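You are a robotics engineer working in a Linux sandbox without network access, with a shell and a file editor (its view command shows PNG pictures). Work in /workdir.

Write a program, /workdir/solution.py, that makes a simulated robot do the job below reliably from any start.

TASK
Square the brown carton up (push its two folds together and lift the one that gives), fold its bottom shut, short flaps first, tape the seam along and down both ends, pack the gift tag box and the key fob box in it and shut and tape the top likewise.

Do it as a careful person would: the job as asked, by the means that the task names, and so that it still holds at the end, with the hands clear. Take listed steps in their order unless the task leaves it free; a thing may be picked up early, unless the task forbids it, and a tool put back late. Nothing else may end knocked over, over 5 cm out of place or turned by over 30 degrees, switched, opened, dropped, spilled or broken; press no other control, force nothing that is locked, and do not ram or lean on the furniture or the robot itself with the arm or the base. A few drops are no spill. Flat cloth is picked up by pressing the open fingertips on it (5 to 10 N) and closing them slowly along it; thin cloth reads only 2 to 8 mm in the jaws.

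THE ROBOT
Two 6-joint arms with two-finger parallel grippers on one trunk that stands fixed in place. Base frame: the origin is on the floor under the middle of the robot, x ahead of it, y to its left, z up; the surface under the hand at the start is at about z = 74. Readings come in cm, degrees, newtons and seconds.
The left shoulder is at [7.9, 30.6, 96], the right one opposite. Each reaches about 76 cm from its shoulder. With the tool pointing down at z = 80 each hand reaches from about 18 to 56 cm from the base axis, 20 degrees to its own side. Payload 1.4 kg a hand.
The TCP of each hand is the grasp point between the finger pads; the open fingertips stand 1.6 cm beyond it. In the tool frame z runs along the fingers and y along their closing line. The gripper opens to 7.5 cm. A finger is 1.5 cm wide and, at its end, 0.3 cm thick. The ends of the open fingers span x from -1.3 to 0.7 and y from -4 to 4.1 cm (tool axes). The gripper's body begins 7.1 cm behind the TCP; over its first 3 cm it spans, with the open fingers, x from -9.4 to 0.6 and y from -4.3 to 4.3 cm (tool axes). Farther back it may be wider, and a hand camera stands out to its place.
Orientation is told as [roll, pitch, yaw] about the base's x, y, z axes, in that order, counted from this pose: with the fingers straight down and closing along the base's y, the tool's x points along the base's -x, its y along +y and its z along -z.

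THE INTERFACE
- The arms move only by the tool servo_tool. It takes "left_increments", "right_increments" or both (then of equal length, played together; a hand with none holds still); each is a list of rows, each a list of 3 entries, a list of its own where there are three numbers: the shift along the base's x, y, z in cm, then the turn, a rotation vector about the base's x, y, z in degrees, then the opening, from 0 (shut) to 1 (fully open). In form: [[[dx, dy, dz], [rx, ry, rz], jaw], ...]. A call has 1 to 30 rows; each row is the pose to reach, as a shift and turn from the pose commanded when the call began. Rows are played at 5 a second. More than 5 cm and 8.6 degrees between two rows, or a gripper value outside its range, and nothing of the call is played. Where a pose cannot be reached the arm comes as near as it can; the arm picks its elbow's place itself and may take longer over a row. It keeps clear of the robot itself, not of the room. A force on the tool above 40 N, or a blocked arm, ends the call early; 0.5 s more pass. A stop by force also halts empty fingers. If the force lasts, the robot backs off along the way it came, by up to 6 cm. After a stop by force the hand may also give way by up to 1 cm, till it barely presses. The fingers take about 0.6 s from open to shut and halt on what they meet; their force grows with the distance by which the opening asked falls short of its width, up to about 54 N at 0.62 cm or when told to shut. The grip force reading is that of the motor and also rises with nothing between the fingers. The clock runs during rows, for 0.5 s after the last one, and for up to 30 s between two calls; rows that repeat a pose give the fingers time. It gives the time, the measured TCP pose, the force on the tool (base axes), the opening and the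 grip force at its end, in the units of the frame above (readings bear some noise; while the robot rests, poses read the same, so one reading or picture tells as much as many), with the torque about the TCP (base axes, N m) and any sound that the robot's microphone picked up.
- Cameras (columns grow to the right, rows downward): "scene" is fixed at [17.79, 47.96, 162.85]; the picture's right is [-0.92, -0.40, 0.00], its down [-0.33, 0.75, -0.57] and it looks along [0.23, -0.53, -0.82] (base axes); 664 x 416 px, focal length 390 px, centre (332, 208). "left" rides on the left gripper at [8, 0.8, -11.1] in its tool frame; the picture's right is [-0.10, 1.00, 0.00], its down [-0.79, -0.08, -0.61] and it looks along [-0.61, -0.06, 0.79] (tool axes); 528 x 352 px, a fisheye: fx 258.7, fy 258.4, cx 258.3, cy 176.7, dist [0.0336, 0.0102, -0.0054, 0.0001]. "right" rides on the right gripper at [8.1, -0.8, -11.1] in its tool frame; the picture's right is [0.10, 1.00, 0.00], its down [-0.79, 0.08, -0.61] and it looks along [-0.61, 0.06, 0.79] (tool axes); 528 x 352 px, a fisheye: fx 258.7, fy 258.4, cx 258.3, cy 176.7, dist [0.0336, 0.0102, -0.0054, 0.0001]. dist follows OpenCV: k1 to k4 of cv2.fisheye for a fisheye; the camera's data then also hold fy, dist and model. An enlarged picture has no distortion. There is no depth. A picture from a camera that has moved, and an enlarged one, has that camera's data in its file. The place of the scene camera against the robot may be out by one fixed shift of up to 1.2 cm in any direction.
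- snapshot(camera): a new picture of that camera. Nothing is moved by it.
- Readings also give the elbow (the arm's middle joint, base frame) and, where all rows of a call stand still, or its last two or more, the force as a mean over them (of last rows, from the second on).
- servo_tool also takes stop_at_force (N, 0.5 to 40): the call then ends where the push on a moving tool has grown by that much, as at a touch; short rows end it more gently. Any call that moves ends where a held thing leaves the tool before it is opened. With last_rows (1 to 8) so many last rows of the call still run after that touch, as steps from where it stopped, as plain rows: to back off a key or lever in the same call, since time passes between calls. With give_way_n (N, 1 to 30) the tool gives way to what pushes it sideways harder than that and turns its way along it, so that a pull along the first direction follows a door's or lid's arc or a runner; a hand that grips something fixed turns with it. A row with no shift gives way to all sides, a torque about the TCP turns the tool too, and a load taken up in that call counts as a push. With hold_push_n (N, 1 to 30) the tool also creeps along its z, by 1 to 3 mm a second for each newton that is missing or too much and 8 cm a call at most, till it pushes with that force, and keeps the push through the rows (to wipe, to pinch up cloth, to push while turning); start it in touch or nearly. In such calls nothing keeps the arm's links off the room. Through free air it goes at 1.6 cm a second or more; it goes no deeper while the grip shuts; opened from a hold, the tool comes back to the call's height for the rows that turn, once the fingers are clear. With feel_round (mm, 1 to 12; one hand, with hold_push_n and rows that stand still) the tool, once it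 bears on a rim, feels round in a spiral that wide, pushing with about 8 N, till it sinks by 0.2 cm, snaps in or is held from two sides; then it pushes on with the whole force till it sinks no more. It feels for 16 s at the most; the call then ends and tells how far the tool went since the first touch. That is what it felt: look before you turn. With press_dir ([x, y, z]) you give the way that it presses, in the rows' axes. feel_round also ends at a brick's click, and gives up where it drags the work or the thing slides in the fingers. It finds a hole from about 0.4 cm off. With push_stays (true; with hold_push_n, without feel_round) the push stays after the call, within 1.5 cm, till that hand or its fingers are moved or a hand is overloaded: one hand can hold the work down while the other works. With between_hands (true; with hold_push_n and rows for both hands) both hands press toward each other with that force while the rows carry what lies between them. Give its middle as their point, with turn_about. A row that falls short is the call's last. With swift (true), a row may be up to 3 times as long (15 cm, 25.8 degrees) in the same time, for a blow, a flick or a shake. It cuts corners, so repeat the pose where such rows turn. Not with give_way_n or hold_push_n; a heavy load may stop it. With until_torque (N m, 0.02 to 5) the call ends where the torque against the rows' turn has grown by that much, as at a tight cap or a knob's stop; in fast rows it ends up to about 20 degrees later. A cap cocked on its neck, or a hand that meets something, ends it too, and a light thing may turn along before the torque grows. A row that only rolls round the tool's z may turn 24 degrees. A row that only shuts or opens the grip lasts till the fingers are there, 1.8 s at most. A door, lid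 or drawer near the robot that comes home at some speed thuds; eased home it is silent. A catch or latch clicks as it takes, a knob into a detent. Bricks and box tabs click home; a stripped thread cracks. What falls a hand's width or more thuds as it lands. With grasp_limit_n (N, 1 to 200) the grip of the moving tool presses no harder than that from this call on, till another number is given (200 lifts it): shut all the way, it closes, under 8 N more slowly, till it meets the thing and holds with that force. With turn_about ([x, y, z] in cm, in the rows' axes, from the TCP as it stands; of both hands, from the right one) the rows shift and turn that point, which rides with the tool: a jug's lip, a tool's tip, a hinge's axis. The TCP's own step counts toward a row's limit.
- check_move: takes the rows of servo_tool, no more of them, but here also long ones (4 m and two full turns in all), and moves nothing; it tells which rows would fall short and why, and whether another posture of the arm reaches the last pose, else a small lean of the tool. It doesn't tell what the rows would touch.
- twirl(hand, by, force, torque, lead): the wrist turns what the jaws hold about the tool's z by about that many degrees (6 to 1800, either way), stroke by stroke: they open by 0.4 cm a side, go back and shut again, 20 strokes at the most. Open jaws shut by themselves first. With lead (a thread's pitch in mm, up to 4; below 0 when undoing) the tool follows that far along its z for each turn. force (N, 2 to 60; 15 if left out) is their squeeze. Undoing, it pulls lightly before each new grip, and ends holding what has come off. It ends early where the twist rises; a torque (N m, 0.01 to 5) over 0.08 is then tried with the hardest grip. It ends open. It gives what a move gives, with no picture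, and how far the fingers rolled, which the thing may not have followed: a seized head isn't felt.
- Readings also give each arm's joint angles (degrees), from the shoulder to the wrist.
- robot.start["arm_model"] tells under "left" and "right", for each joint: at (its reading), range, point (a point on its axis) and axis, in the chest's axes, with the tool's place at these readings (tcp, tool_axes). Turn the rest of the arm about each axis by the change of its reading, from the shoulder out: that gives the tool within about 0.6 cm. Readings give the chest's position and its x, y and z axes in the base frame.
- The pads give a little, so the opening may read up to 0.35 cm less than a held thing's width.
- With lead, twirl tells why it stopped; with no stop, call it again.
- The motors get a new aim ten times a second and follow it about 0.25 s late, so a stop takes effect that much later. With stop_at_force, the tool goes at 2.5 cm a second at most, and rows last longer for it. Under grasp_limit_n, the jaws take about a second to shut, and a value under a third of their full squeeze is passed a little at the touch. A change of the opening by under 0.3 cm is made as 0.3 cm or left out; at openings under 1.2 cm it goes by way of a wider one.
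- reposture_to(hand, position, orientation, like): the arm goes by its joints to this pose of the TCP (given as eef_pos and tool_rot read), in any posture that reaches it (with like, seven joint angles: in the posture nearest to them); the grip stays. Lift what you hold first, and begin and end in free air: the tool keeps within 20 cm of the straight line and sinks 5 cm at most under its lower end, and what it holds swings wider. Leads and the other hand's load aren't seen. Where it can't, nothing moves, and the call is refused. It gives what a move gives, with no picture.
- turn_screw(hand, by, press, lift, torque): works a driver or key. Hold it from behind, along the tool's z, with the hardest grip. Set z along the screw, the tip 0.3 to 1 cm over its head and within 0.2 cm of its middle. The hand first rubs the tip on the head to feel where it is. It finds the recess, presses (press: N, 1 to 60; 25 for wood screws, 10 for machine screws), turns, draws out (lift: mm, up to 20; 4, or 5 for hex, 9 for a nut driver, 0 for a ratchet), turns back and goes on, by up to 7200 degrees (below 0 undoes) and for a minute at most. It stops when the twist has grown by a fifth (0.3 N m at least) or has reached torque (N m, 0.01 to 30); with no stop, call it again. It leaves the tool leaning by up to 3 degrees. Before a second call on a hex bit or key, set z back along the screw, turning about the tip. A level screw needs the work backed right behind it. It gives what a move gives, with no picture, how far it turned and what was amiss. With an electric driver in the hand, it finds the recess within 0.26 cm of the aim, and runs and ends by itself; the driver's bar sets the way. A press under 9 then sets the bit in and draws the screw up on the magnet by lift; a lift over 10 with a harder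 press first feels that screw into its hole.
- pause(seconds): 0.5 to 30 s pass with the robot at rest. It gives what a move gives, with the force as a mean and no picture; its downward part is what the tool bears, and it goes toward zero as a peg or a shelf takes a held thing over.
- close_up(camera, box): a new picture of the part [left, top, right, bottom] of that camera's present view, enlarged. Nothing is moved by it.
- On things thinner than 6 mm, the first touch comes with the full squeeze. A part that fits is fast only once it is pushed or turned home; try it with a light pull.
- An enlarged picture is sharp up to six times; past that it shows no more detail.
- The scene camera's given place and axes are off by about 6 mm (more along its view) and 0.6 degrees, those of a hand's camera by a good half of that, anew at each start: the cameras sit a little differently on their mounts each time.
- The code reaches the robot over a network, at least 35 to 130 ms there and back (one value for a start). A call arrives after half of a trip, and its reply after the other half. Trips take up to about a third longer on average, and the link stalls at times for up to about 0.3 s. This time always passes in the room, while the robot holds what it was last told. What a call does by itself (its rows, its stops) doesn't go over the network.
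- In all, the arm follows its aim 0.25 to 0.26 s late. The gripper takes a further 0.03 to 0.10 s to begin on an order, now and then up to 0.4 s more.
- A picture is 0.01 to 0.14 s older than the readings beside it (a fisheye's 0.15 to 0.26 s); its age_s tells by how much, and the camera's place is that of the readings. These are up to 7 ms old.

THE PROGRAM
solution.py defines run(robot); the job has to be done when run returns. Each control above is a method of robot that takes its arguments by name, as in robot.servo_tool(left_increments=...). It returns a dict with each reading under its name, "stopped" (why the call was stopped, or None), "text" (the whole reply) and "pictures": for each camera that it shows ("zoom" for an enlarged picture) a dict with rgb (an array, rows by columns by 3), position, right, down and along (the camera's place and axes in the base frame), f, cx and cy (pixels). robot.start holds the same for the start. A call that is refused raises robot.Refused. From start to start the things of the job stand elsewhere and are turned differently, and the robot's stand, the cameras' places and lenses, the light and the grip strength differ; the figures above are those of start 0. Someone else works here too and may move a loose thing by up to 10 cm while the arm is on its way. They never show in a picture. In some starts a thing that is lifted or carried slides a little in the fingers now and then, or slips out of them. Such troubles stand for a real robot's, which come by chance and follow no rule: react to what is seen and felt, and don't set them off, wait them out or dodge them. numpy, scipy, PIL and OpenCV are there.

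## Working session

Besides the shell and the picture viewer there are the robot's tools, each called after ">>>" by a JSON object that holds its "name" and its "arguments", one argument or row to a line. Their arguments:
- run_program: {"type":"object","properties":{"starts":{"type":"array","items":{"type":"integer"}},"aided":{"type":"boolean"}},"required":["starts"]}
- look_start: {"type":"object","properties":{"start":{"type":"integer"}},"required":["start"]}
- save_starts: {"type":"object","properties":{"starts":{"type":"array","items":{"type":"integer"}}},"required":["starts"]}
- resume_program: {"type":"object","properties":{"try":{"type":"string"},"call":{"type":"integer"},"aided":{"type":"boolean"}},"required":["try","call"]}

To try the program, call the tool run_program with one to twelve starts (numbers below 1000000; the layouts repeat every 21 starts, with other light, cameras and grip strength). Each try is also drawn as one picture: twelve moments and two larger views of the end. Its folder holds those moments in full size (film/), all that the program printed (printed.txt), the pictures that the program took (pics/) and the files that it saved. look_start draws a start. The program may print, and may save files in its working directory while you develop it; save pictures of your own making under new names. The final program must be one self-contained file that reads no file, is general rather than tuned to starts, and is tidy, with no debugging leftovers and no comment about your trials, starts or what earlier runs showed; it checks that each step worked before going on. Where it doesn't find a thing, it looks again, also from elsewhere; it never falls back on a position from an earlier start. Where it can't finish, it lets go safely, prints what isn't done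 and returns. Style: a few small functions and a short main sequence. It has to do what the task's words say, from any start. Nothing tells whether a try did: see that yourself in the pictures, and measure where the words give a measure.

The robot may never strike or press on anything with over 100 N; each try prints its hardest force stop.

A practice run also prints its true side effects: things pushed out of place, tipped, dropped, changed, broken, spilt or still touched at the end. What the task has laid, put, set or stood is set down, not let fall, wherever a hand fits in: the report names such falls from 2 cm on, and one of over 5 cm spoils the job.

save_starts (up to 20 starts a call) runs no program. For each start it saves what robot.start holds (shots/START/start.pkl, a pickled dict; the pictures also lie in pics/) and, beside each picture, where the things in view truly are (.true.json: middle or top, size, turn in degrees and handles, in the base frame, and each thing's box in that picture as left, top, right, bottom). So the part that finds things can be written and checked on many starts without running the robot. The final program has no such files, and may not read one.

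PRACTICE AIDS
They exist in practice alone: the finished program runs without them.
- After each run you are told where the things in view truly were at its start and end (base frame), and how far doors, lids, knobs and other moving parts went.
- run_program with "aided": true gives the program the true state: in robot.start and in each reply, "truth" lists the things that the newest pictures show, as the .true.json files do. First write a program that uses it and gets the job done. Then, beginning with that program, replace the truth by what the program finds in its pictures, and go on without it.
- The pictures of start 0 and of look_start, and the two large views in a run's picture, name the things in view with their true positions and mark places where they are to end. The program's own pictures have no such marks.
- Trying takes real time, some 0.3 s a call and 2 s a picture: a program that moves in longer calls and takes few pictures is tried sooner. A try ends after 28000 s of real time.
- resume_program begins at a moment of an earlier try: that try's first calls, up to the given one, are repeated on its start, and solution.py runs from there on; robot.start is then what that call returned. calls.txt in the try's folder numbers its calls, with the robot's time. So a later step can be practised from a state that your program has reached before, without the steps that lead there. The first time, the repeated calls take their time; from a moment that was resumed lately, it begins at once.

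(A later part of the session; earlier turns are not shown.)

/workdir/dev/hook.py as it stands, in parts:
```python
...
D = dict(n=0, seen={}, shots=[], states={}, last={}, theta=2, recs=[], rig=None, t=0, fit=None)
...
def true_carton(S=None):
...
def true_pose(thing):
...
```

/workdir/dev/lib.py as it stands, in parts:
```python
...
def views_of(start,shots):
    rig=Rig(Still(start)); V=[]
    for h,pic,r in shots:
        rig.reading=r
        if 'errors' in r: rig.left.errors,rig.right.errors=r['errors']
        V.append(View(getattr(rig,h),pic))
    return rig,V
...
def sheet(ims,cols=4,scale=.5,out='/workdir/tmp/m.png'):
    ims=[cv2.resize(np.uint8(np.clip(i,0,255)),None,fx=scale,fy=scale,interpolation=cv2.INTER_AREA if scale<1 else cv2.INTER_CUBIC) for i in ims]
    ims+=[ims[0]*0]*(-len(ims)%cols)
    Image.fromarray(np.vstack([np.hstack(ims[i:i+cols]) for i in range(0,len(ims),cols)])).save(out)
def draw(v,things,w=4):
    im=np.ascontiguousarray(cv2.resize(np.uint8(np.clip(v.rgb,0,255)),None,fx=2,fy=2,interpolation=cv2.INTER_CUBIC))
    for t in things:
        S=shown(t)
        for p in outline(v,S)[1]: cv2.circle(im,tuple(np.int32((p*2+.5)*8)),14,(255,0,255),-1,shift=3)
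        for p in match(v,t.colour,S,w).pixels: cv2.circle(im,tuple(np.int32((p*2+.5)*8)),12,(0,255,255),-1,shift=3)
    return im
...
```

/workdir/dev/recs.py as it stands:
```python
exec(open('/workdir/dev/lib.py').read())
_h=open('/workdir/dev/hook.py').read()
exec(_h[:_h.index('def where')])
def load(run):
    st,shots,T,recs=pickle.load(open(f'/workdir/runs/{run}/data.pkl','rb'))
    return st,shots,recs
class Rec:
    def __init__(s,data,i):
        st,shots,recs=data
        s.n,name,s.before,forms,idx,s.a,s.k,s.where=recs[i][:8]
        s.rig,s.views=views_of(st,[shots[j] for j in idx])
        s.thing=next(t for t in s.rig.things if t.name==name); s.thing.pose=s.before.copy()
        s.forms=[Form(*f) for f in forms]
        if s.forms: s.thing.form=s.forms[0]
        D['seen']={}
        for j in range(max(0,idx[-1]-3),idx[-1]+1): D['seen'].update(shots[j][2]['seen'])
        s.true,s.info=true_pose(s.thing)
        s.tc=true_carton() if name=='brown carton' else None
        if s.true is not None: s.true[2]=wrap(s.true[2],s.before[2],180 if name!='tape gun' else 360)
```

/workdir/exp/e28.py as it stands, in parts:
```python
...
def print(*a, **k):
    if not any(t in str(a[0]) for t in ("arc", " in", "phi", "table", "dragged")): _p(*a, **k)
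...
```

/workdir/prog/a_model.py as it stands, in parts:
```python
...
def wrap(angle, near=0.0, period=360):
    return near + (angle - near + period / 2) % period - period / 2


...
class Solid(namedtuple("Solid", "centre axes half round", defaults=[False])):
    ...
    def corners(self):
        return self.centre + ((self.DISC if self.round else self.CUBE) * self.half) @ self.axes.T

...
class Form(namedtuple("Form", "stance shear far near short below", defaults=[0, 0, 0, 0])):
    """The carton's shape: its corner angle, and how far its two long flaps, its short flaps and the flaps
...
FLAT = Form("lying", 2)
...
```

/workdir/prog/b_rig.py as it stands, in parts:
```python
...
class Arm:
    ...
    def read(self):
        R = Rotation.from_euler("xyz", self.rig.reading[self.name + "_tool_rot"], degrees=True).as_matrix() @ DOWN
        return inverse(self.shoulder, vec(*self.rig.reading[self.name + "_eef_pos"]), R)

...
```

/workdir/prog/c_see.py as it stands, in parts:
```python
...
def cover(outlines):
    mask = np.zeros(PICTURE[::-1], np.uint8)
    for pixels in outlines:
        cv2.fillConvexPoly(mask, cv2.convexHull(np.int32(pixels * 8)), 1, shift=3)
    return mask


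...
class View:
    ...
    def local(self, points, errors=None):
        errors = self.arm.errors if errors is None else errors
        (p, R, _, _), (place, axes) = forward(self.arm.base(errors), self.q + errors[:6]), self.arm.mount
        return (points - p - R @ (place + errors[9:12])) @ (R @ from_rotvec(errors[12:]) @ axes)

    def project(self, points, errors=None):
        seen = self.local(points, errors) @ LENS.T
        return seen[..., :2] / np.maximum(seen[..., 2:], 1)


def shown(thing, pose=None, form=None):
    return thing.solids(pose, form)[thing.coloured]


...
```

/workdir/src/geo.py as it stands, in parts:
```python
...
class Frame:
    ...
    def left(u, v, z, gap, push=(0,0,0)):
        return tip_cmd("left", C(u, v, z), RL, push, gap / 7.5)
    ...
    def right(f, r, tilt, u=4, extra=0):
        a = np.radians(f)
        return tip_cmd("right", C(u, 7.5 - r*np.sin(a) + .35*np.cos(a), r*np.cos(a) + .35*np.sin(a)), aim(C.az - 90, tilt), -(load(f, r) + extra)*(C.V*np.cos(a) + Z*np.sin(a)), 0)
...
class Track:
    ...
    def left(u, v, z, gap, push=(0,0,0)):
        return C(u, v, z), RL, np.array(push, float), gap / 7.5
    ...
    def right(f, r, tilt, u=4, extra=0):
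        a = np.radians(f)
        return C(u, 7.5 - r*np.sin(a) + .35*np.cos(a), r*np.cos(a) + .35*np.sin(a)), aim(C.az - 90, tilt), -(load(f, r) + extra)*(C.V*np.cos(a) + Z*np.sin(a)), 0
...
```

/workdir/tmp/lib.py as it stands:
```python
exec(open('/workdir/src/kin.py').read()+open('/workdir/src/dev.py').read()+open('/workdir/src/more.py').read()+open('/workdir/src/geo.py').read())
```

View /workdir/tmp/m.png

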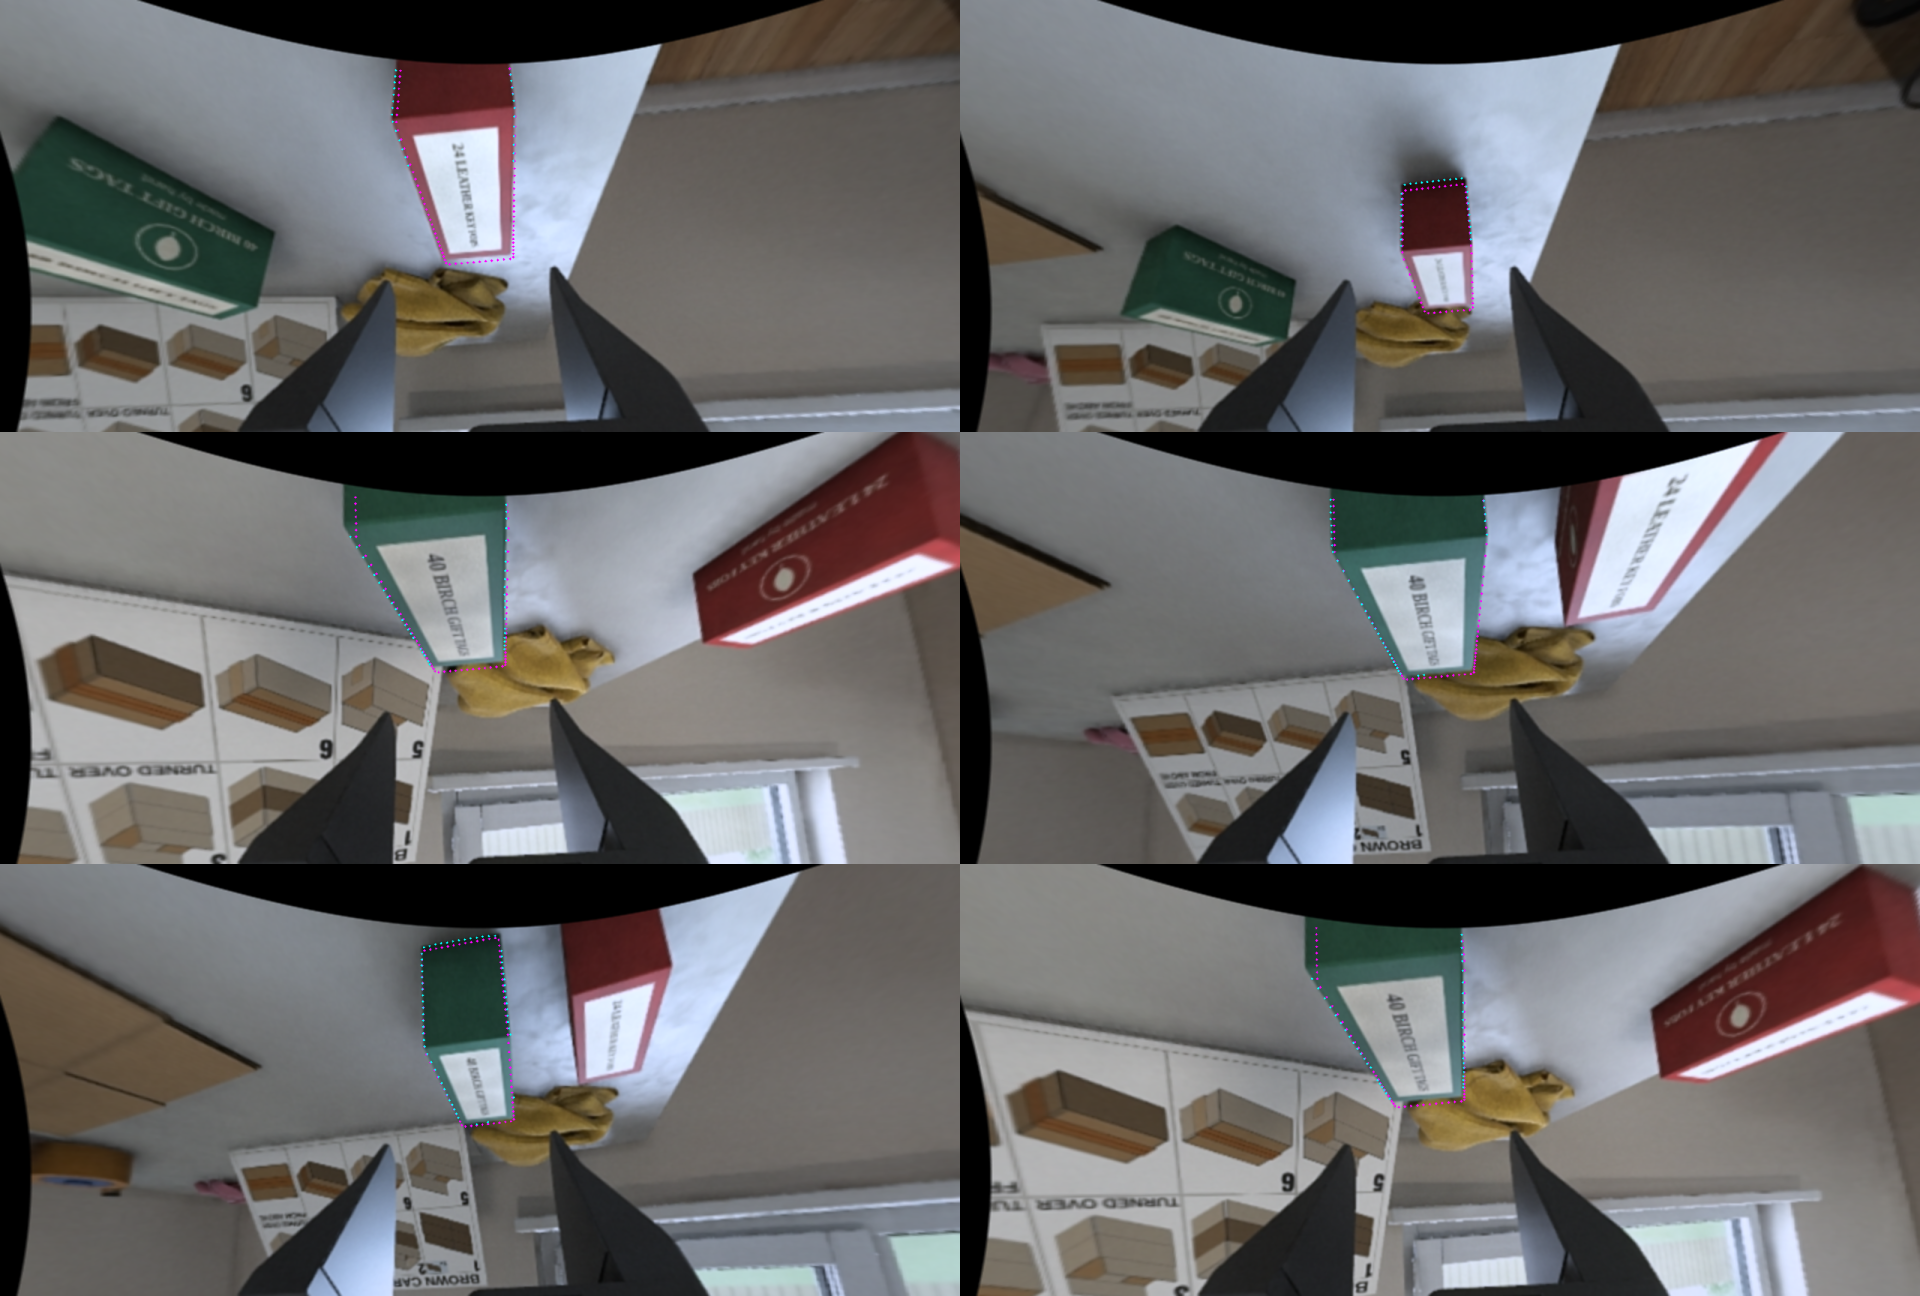

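```bash
cd /workdir; cat > tmp/v1.py <<'E'
exec(open('/workdir/dev/recs.py').read())
d=load('088_start13'); ims=[]
for i in (20,21,22,33):
    r=Rec(d,i); r.thing.pose=r.true; r.thing.form=Form('lying',r.tc[2]); print(r.true,r.info)
    for v in r.views: ims.append(draw(v,[r.thing]))
sheet(ims,2,.6)
E
python3 tmp/v1.py
```

```text
[ 44.   -4.  -91.8] z81.2 tilt0 th65 
[ 44.1  -4.1 -91.8] z81.2 tilt0 th65 
[ 44.1  -4.1 -91.8] z81.2 tilt0 th65 
[ 45.4   0.7 -84.6] z81.3 tilt0 th68 
```

View /workdir/tmp/m.png

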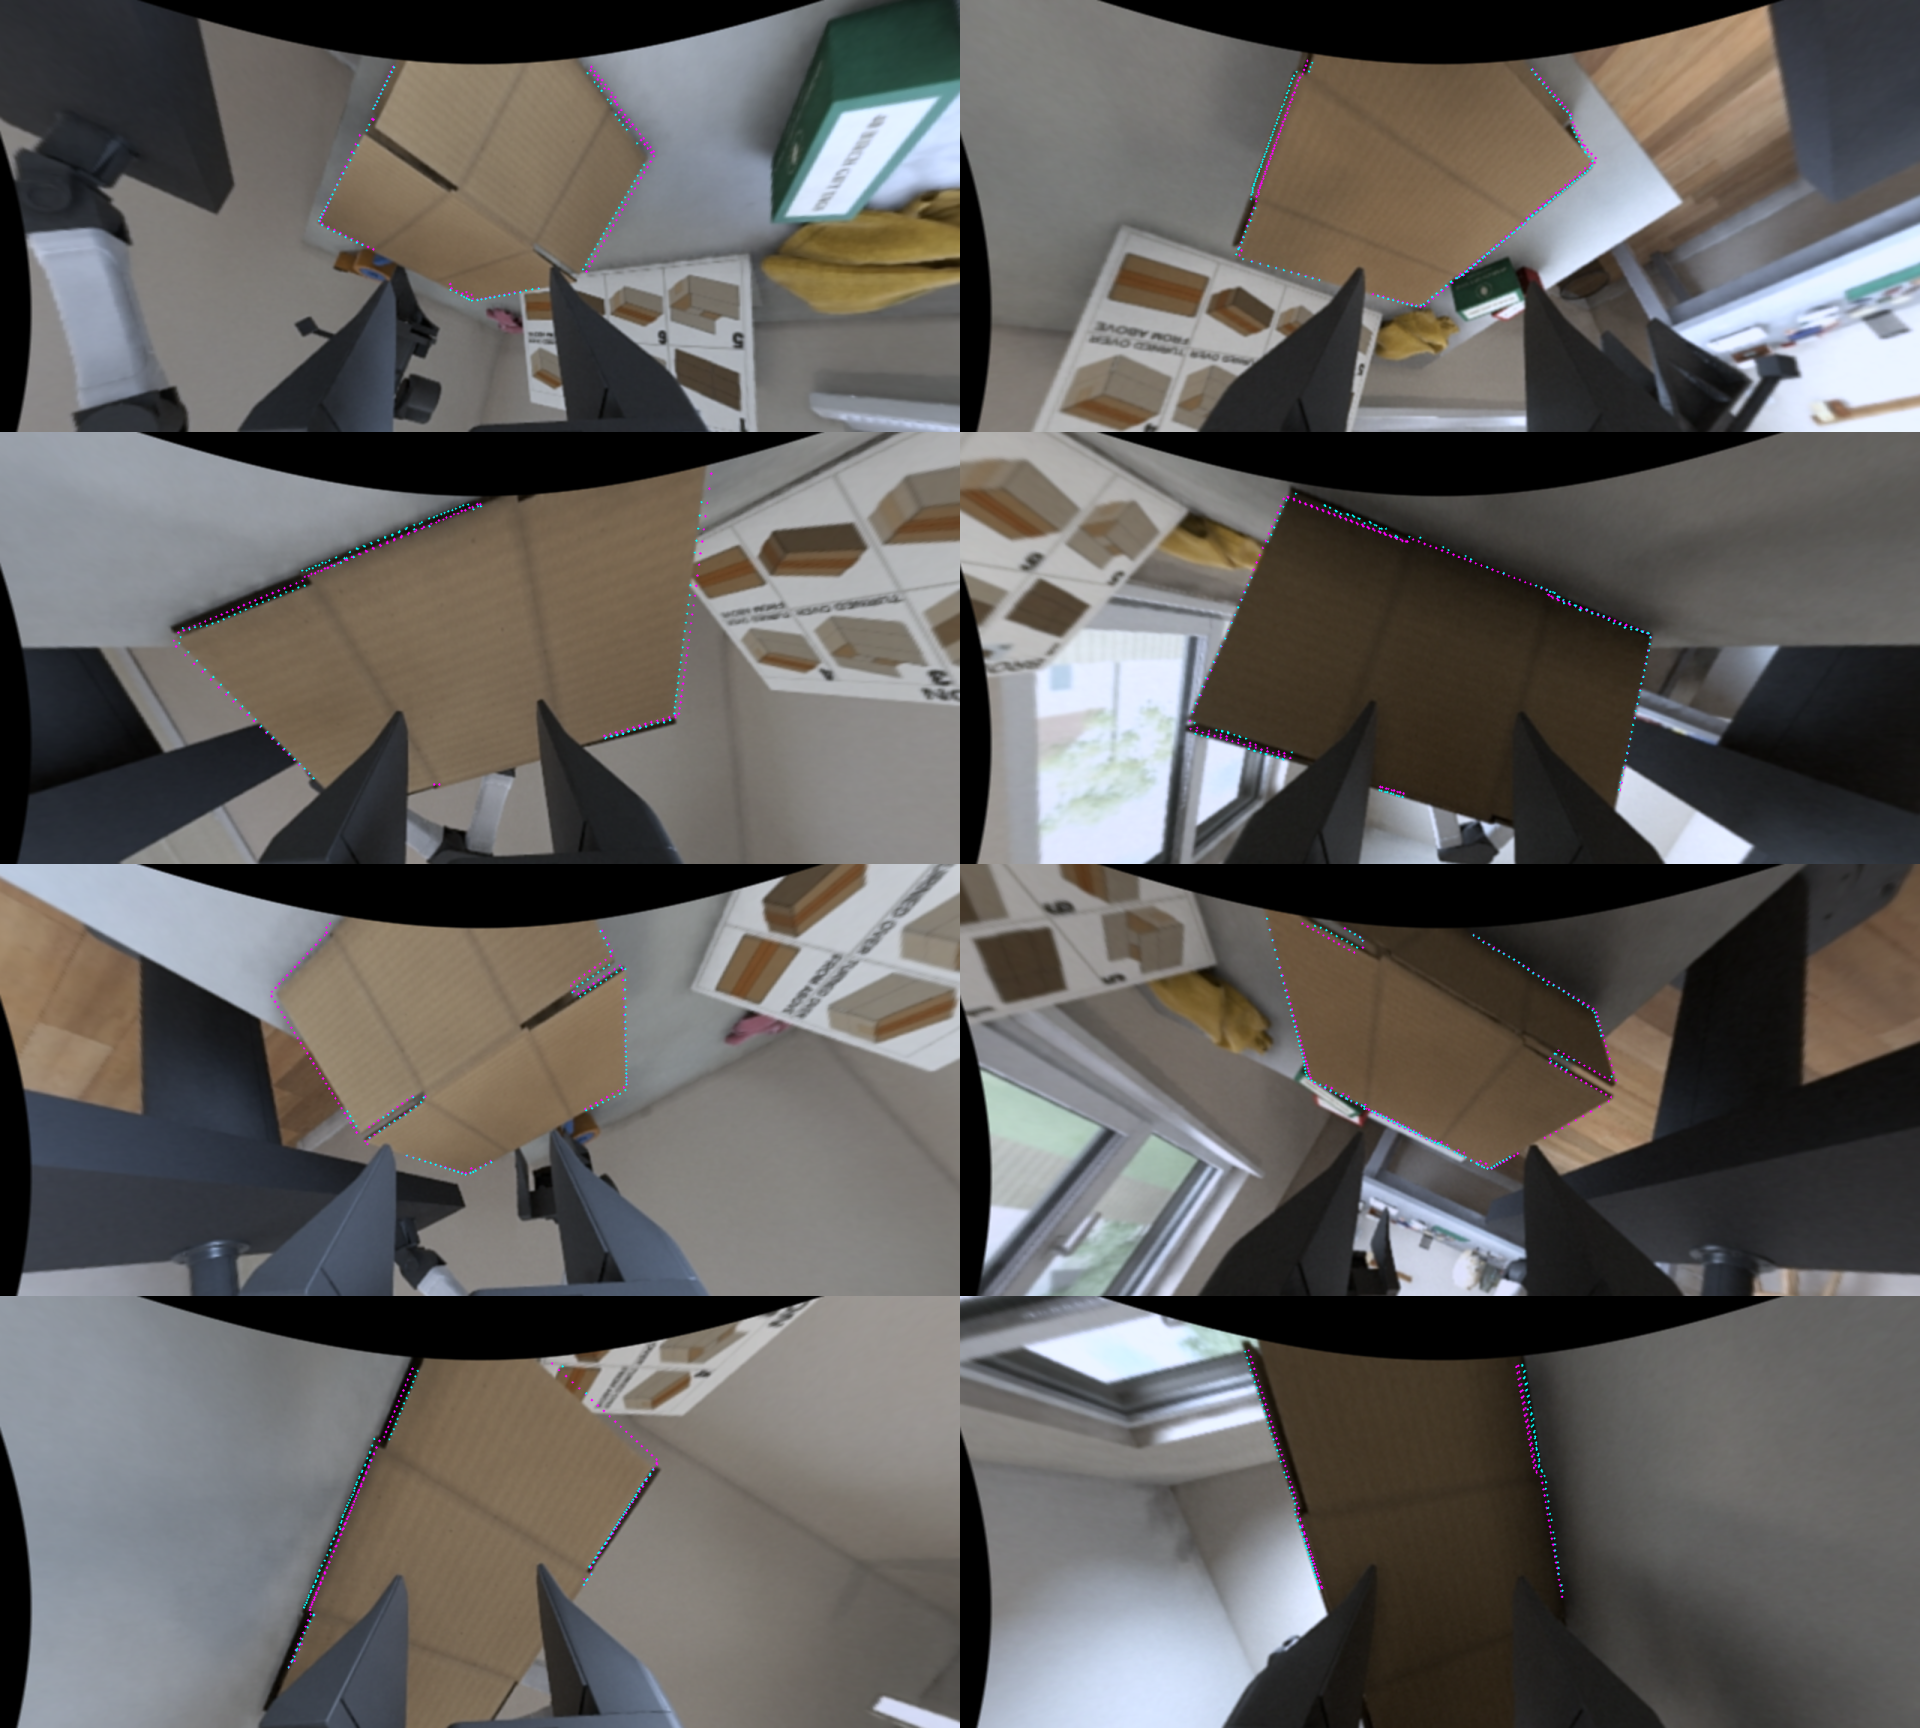

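```bash
cd /workdir; ls runs/*/data.pkl; cat > tmp/v2.py <<'E'
exec(open('/workdir/dev/recs.py').read())
import matplotlib; matplotlib.use('Agg'); import matplotlib.pyplot as plt
fig,ax=plt.subplots(2,3,figsize=(18,11))
acc={k:[] for k in ('green','red','brown')}; out=[]
for run in ('088_start13','088_start10'):
    st,shots,recs=load(run); rig,V=views_of(st,shots)
    for v,s in zip(V,shots):
        if s[2]['n']<35: continue
        rig.reading=s[2]; rig.left.errors,rig.right.errors=s[2]['errors']; D['seen']=s[2]['seen']
        hsv=cv2.cvtColor(v.rgb,cv2.COLOR_RGB2HSV); M={}
        for t in (rig.tags,rig.fobs,rig.carton):
            p=true_pose(t)[0]
            if p is None: continue
            if t is rig.carton: th=true_carton()[2]; t.form=FLAT if th<5 else Form('lying',th)
            S=[s_ for s_ in shown(t,p) if v.local(s_.corners())[:,2].min()>1]
            M[t.colour]=cover(v.project(s_.corners()) for s_ in S)
        tot=sum(cv2.dilate(m,np.ones((15,15))) for m in M.values()) if M else 0
        for c,m in M.items():
            k=(cv2.erode(m,np.ones((7,7)))>0)&(v.free>0)&(tot==1); acc[c].append(hsv[k][::3])
        out.append(hsv[(tot==0)&(v.free>0)][::20])
for a,(c,l) in zip(ax.flat,[*acc.items(),('out',out)]):
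    h=np.vstack(l); a.hist2d(wrap(h[:,0],120),h[:,1],bins=(120,50),range=((-60,300),(0,1)),norm=matplotlib.colors.LogNorm()); a.set_title(c); a.grid()
plt.tight_layout(); plt.savefig('m.png',dpi=80)
E
python3 tmp/v2.py
```

```text
runs/085_start10/data.pkl
runs/085_start20/data.pkl
runs/085_start8/data.pkl
runs/086_start12/data.pkl
runs/086_start19/data.pkl
runs/087_start19/data.pkl
runs/088_start10/data.pkl
runs/088_start13/data.pklTraceback (most recent call last):
  File "/workdir/tmp/v2.py", line 2, in <module>
    import matplotlib; matplotlib.use('Agg'); import matplotlib.pyplot as plt
    ^^^^^^^^^^^^^^^^^
ModuleNotFoundError: No module named 'matplotlib'
```

View /workdir/tmp/m.png

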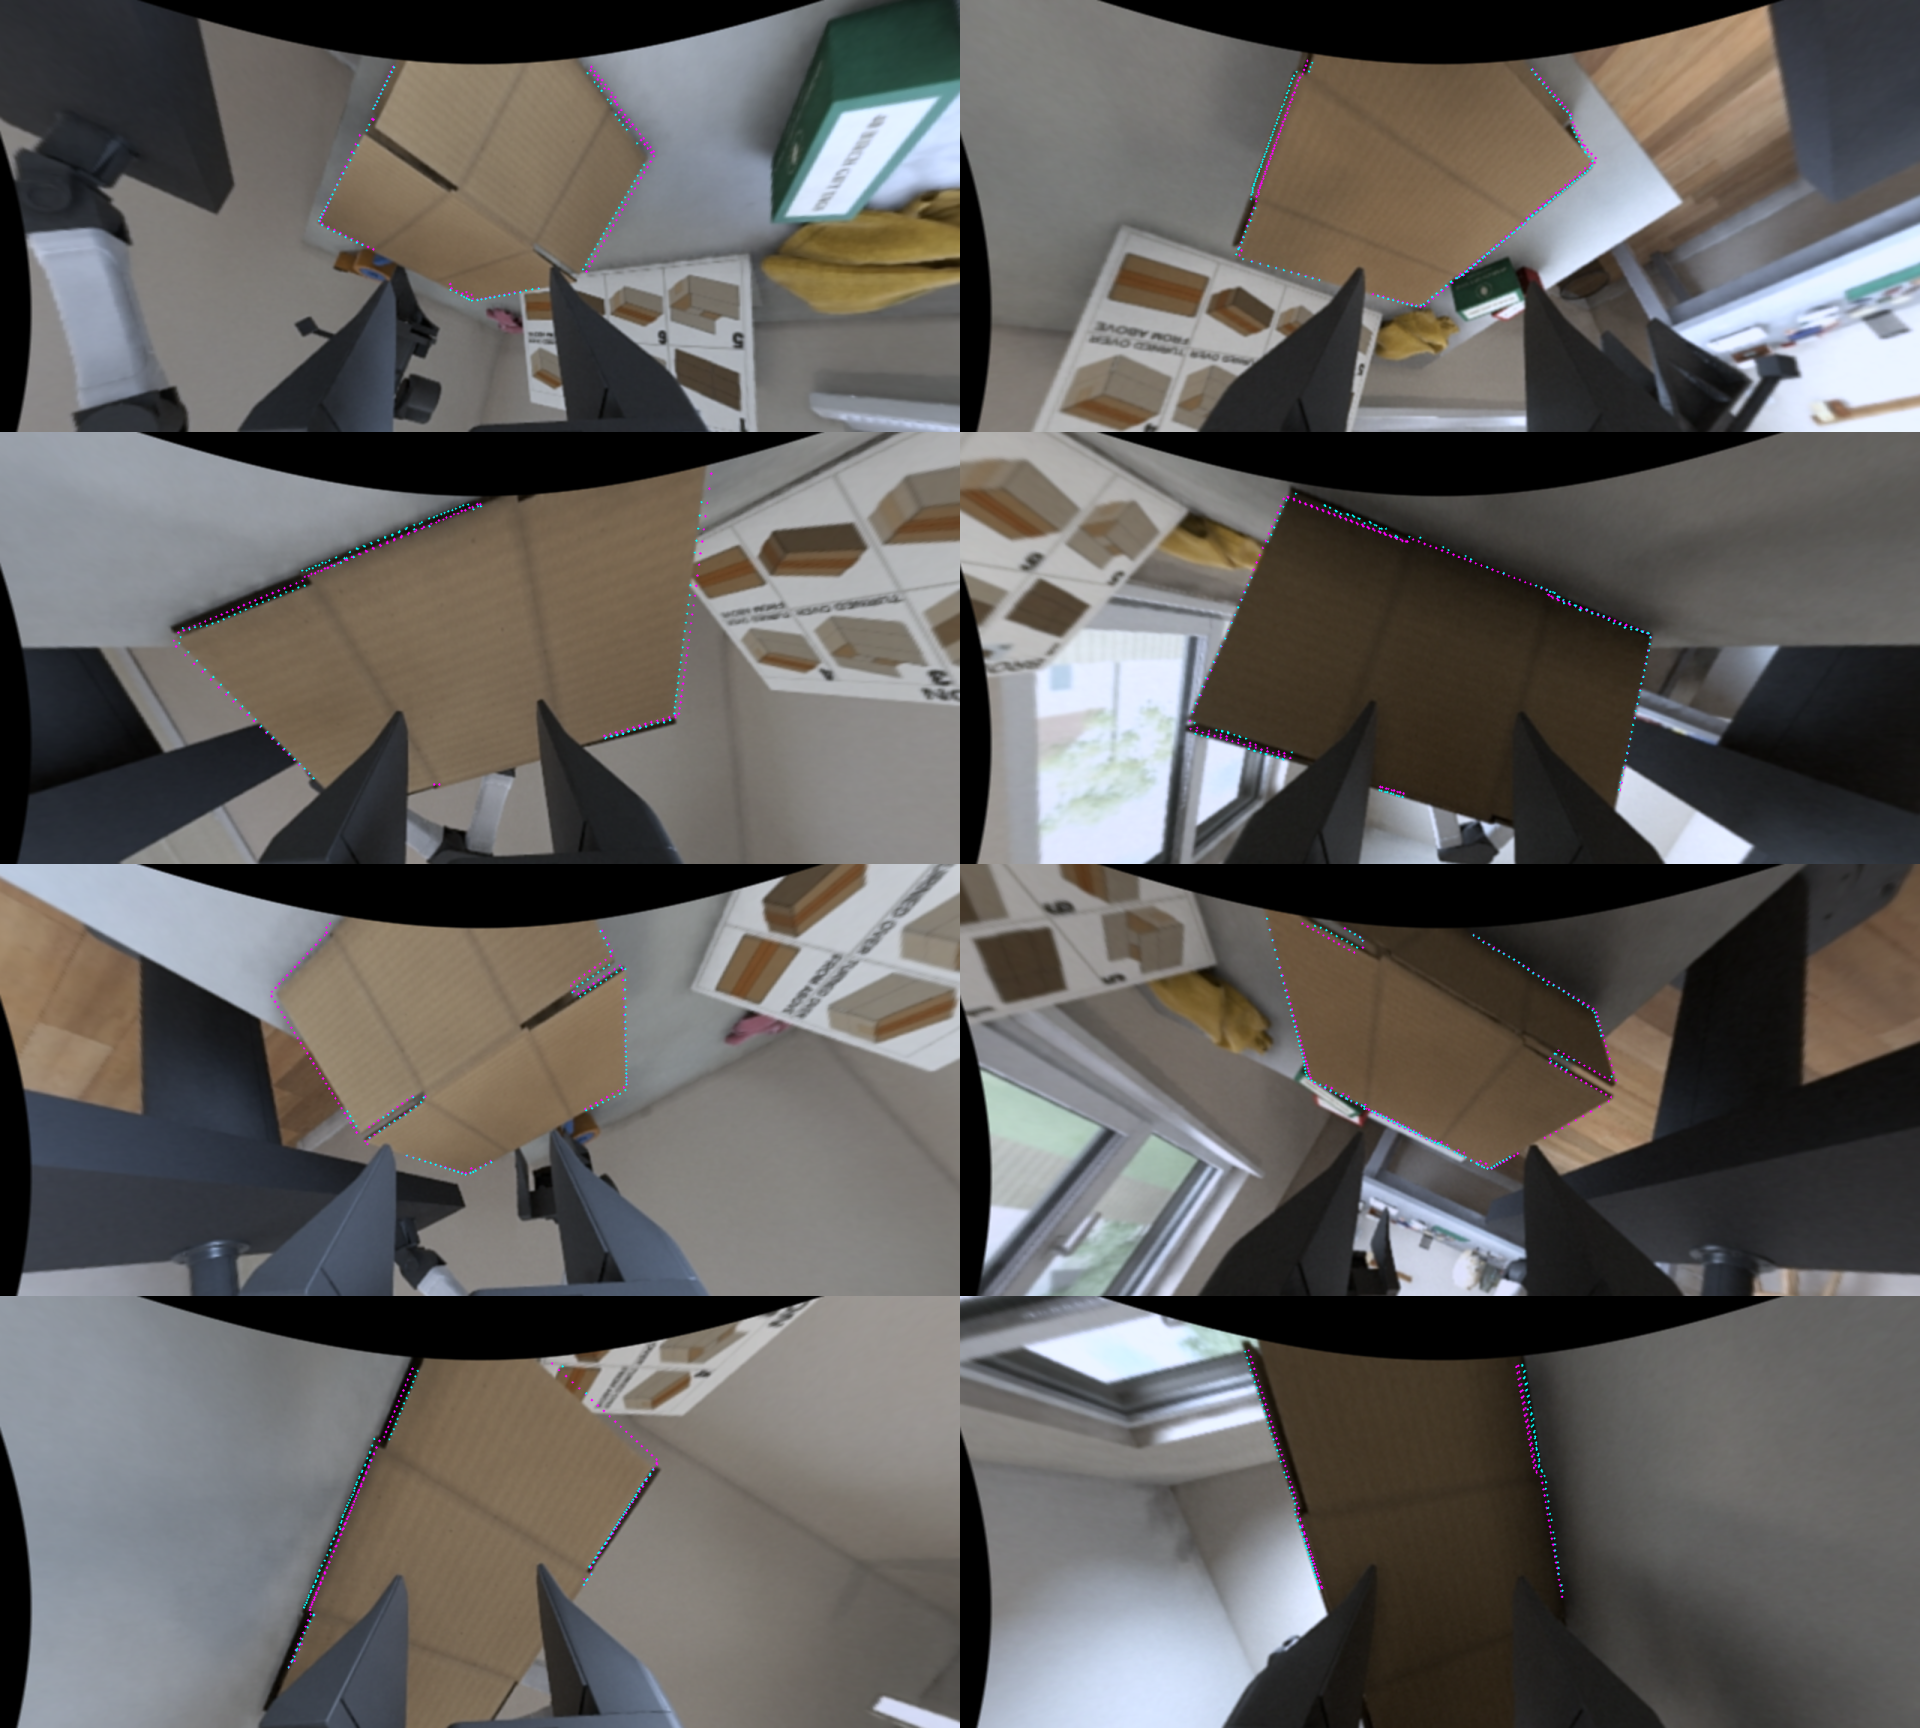

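```bash
cd /workdir; python3 - <<'E'
s=open('tmp/v2.py').read()
s=s.replace("import matplotlib; matplotlib.use('Agg'); import matplotlib.pyplot as plt\nfig,ax=plt.subplots(2,3,figsize=(18,11))\n","")
s=s[:s.index("for a,(c,l) in zip")]+'''
ims=[]
for c,l in [*acc.items(),('out',out)]:
    h=np.vstack(l); H=np.histogram2d(h[:,1],wrap(h[:,0],120),bins=(50,120),range=((0,1),(-60,300)))[0]
    im=cv2.resize(cv2.applyColorMap(np.uint8(255*np.log1p(H)/np.log1p(H.max())),cv2.COLORMAP_INFERNO)[::-1,:,::-1].copy(),(720,300),interpolation=cv2.INTER_NEAREST)
    for x in range(0,720,60): cv2.line(im,(x,0),(x,300),(90,90,90)); cv2.putText(im,str(x//2-60),(x+2,12),0,.4,(255,255,255))
    for y in range(0,300,30): cv2.line(im,(0,y),(720,y),(70,70,70))
    cv2.putText(im,c,(600,40),0,.7,(255,255,255)); ims.append(im)
sheet(ims,2,1)
'''
open('tmp/v2.py','w').write(s)
E
python3 tmp/v2.py
```

```text
(no output)
```

View /workdir/tmp/m.png

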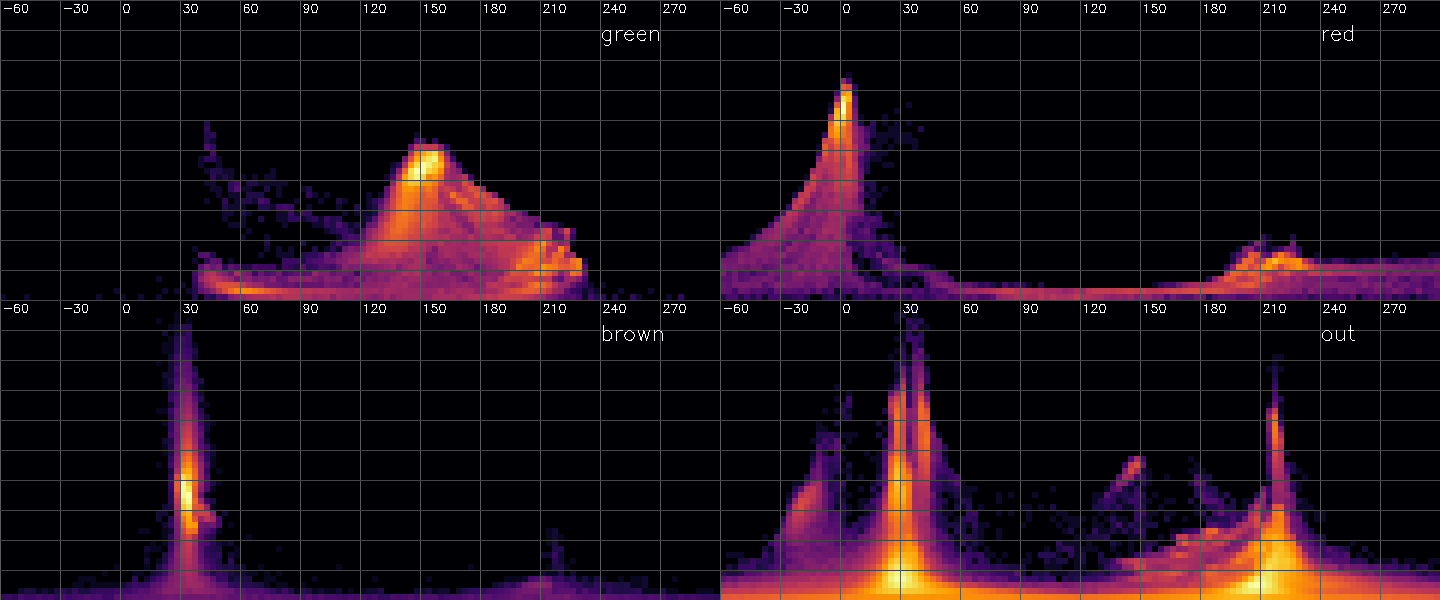

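```bash
cd /workdir; cut -c1-170 runs/088_start10/printed.txt | grep -v "turn_to\|confirm<centre\|confirm<tumble\|brown carton has" | head -60
```

```text
[0 0s] ===== finding the things
[35 48s] calib 0.87 L[ 0.2  0.8 -0.3  3.9 -0.9  2.9 -0.   0.1 -0.6] R[-2.2  0.8 -1.8  3.4 -0.2  1.9  0.  -0.1 -0.1] carton [ 50.8 -11.5 -46.4] err [ 0.1 -0.2 -1.1] z74.6 
[38 54s] find<find_things #0 64/0.60 d3.4  gun [ 42.1 -49.8   1.6] err [-1.4 -0.5 -0.4] 
[41 57s] find<find_things #1 42/0.78 d0.5  tag [55.8 15.2 16.1] err [ 0.3  0.3 -1.9] z77.7
[44 60s] find<find_things #2 70/0.97 d1.8  fob [39.4 26.9 -0.6] err [ 0.   0.2 -1.6] z77.0
[44 60s] ===== making room
[49 70s] confirm<take #3 73/1.00 d0.3  fob [39.1 27.  -0.2] err [-0.3  0.3 -1.2] z77.0
[57 85s] relocate<make_room #4 62/0.83 d0.4  fob [58.9 31.4 -0. ] err [-0.1  0.5 -1. ] z77.0
[62 94s] confirm<take #5 75/0.96 d0.4  tag [55.4 15.1 17.4] err [-0.1  0.2 -0.6] z77.7
[70 109s] relocate<make_room #6 71/0.87 d0.5  tag [ 59.1  21.5 -11.2] err [ 0.2  0.4 -1.2] z77.7
[74 116s] confirm<slide #7 156/0.94 d0.5  carton [ 51.3 -11.6 -46.2] err [ 0.6 -0.3 -0.9] z74.6 tilt0 th2 
[75 123s]   slide r miss[-0.1 -0.3 -0.3] [ 45.1  -7.9 -46.2] z74.6 tilt0 th2 
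[81 129s] find<lay_out #8 228/0.87 d1.5  carton [ 45.6  -7.7 -46.7] err [ 0.5  0.2 -0.5] z74.6 tilt0 th2 
[87 136s] confirm<slide #9 246/0.82 d0.8  carton [ 45.3  -8.4 -46.9] err [ 0.2 -0.5 -0.7] z74.6 tilt0 th2 
[89 145s]   slide l miss[-0.1  0.2 -0.4] r miss[-0.2  0.  -0.3] [ 43.9  -7.3 -90.6] z74.6 tilt0 th2 
[95 152s] find<lay_out #10 213/0.88 d0.3  carton [ 44.3  -7.3 -92. ] err [ 0.4  0.  -1.4] z74.6 tilt0 th2 
[100 161s] confirm<take #11 74/0.93 d0.8  gun [ 42.  -50.5   0.9] err [-1.5 -1.2 -1.1] 
[108 179s] relocate<make_room #12 74/0.96 d1.2  gun [  46.1  -46.7 -100.6] err [-1.3 -0.4 -0.6] 
[150 245s] calib 0.88 L[ 0.3  0.4  0.5  3.6 -0.2  2.8 -0.   0.5 -0. ] R[-0.3  0.2  0.9  0.9 -0.   3.4  0.  -0.5  0.1] carton [ 43.9  -7.5 -91.3] err [ 0.1 -0.2 -0.7] z74.
[150 245s] ===== squaring the carton up
[156 256s] confirm<meet_folds #13 193/0.78 d0.5  carton [ 43.7  -7.9 -91.1] err [-0.1 -0.6 -0.4] z74.6 tilt0 th2 
[164 269s] MOVED gift tag box [ 60.   20.8 -10. ] [ 60.   19.1 -10. ] meet_folds<push_folds
[165 272s] MOVED gift tag box [ 60.   19.1 -10. ] [ 60.5  21.3 -11. ] push_folds<square_up
[165 272s]   push_folds l miss[-1.1 -5.   2.2] r miss[-0.9  5.4  2.2] [ 43.9  -5.4 -91.6] z74.6 tilt0 th2 
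[166 274s]   push_folds l miss[-1.7 -7.5  3.9] r miss[-1.3  7.7  3.9] [ 43.9  -5.4 -91.6] z74.6 tilt0 th2 
[167 278s]   push_folds l miss[-0.3 -1.8  0.5] r miss[-0.2  1.9  0.1] [ 43.9  -5.4 -91.6] z74.6 tilt0 th2 
[168 281s]   push_folds l miss[-0.2 -0.5 -0.3] r miss[-0.1  0.9  0.5] [ 43.9  -5.4 -91.6] z74.6 tilt0 th2 
Trouble: the fold doesn't give
[176 292s] find<square_up #14 255/0.92 d2.1 lyin,2,0,0,0,0 carton [ 43.9  -5.8 -92.1] err [ 0.  -0.4 -0.5] z74.6 tilt0 th2 
[182 301s] confirm<meet_folds #15 194/0.79 d0.3  carton [ 43.7  -6.  -92.3] err [-0.2 -0.6 -0.7] z74.6 tilt0 th2 
[191 316s]   push_folds l miss[-0.  -0.4  0.2] r miss[-0.3  0.5 -0.2] [ 43.8  -5.  -91.8] z75.2 tilt0 th6 
[192 317s]   push_folds l miss[-0.  -0.7  0.2] r miss[-0.2  0.7  0.2] [ 43.8  -5.  -91.7] z75.4 tilt0 th8 
[193 321s]   push_folds l miss[-0.1 -0.   0.1] r miss[-0.  -0.8 -0.4] [ 43.9  -4.6 -91.7] z78.1 tilt8 th10 
[195 332s]   push_folds l miss[0.1 0.5 0.1] r miss[-0.2 -1.   1.4] [ 44.2   6.7 -92.7] z80.6 tilt3 th135 
[196 337s]   push_folds l miss[0.1 0.5 0.1] r miss[-0.3 -0.1  0.5] [ 43.8  -1.5 -92.6] z81.1 tilt0 th64 
[197 339s]   push_folds l miss[-0.1  0.  -0.3] r miss[-0.  -0.1 -0.2] [ 43.8  -1.5 -92.6] z81.1 tilt0 th64 
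[203 347s] find<square_up #16 261/0.81 d2.5 lyin,69,0,0,0,0 carton [ 43.9  -2.6 -93.5] err [ 0.1 -1.1 -1. ] z81.1 tilt0 th64 
[203 347s] ===== folding the bottom shut
Trouble: the brown carton isn't to be seen
[337 596s] confirm<take #36 69/0.83 d1.0  gun [ 47.1 -46.7 -99.5] err [-0.3 -0.4  0.5] 
[345 614s] relocate<tidy_up #37 73/0.94 d0.8  gun [ 41.2 -49.9   1.2] err [-0.9 -0.6 -0.8] 
Not done: folding the bottom shut, taping the bottom
```

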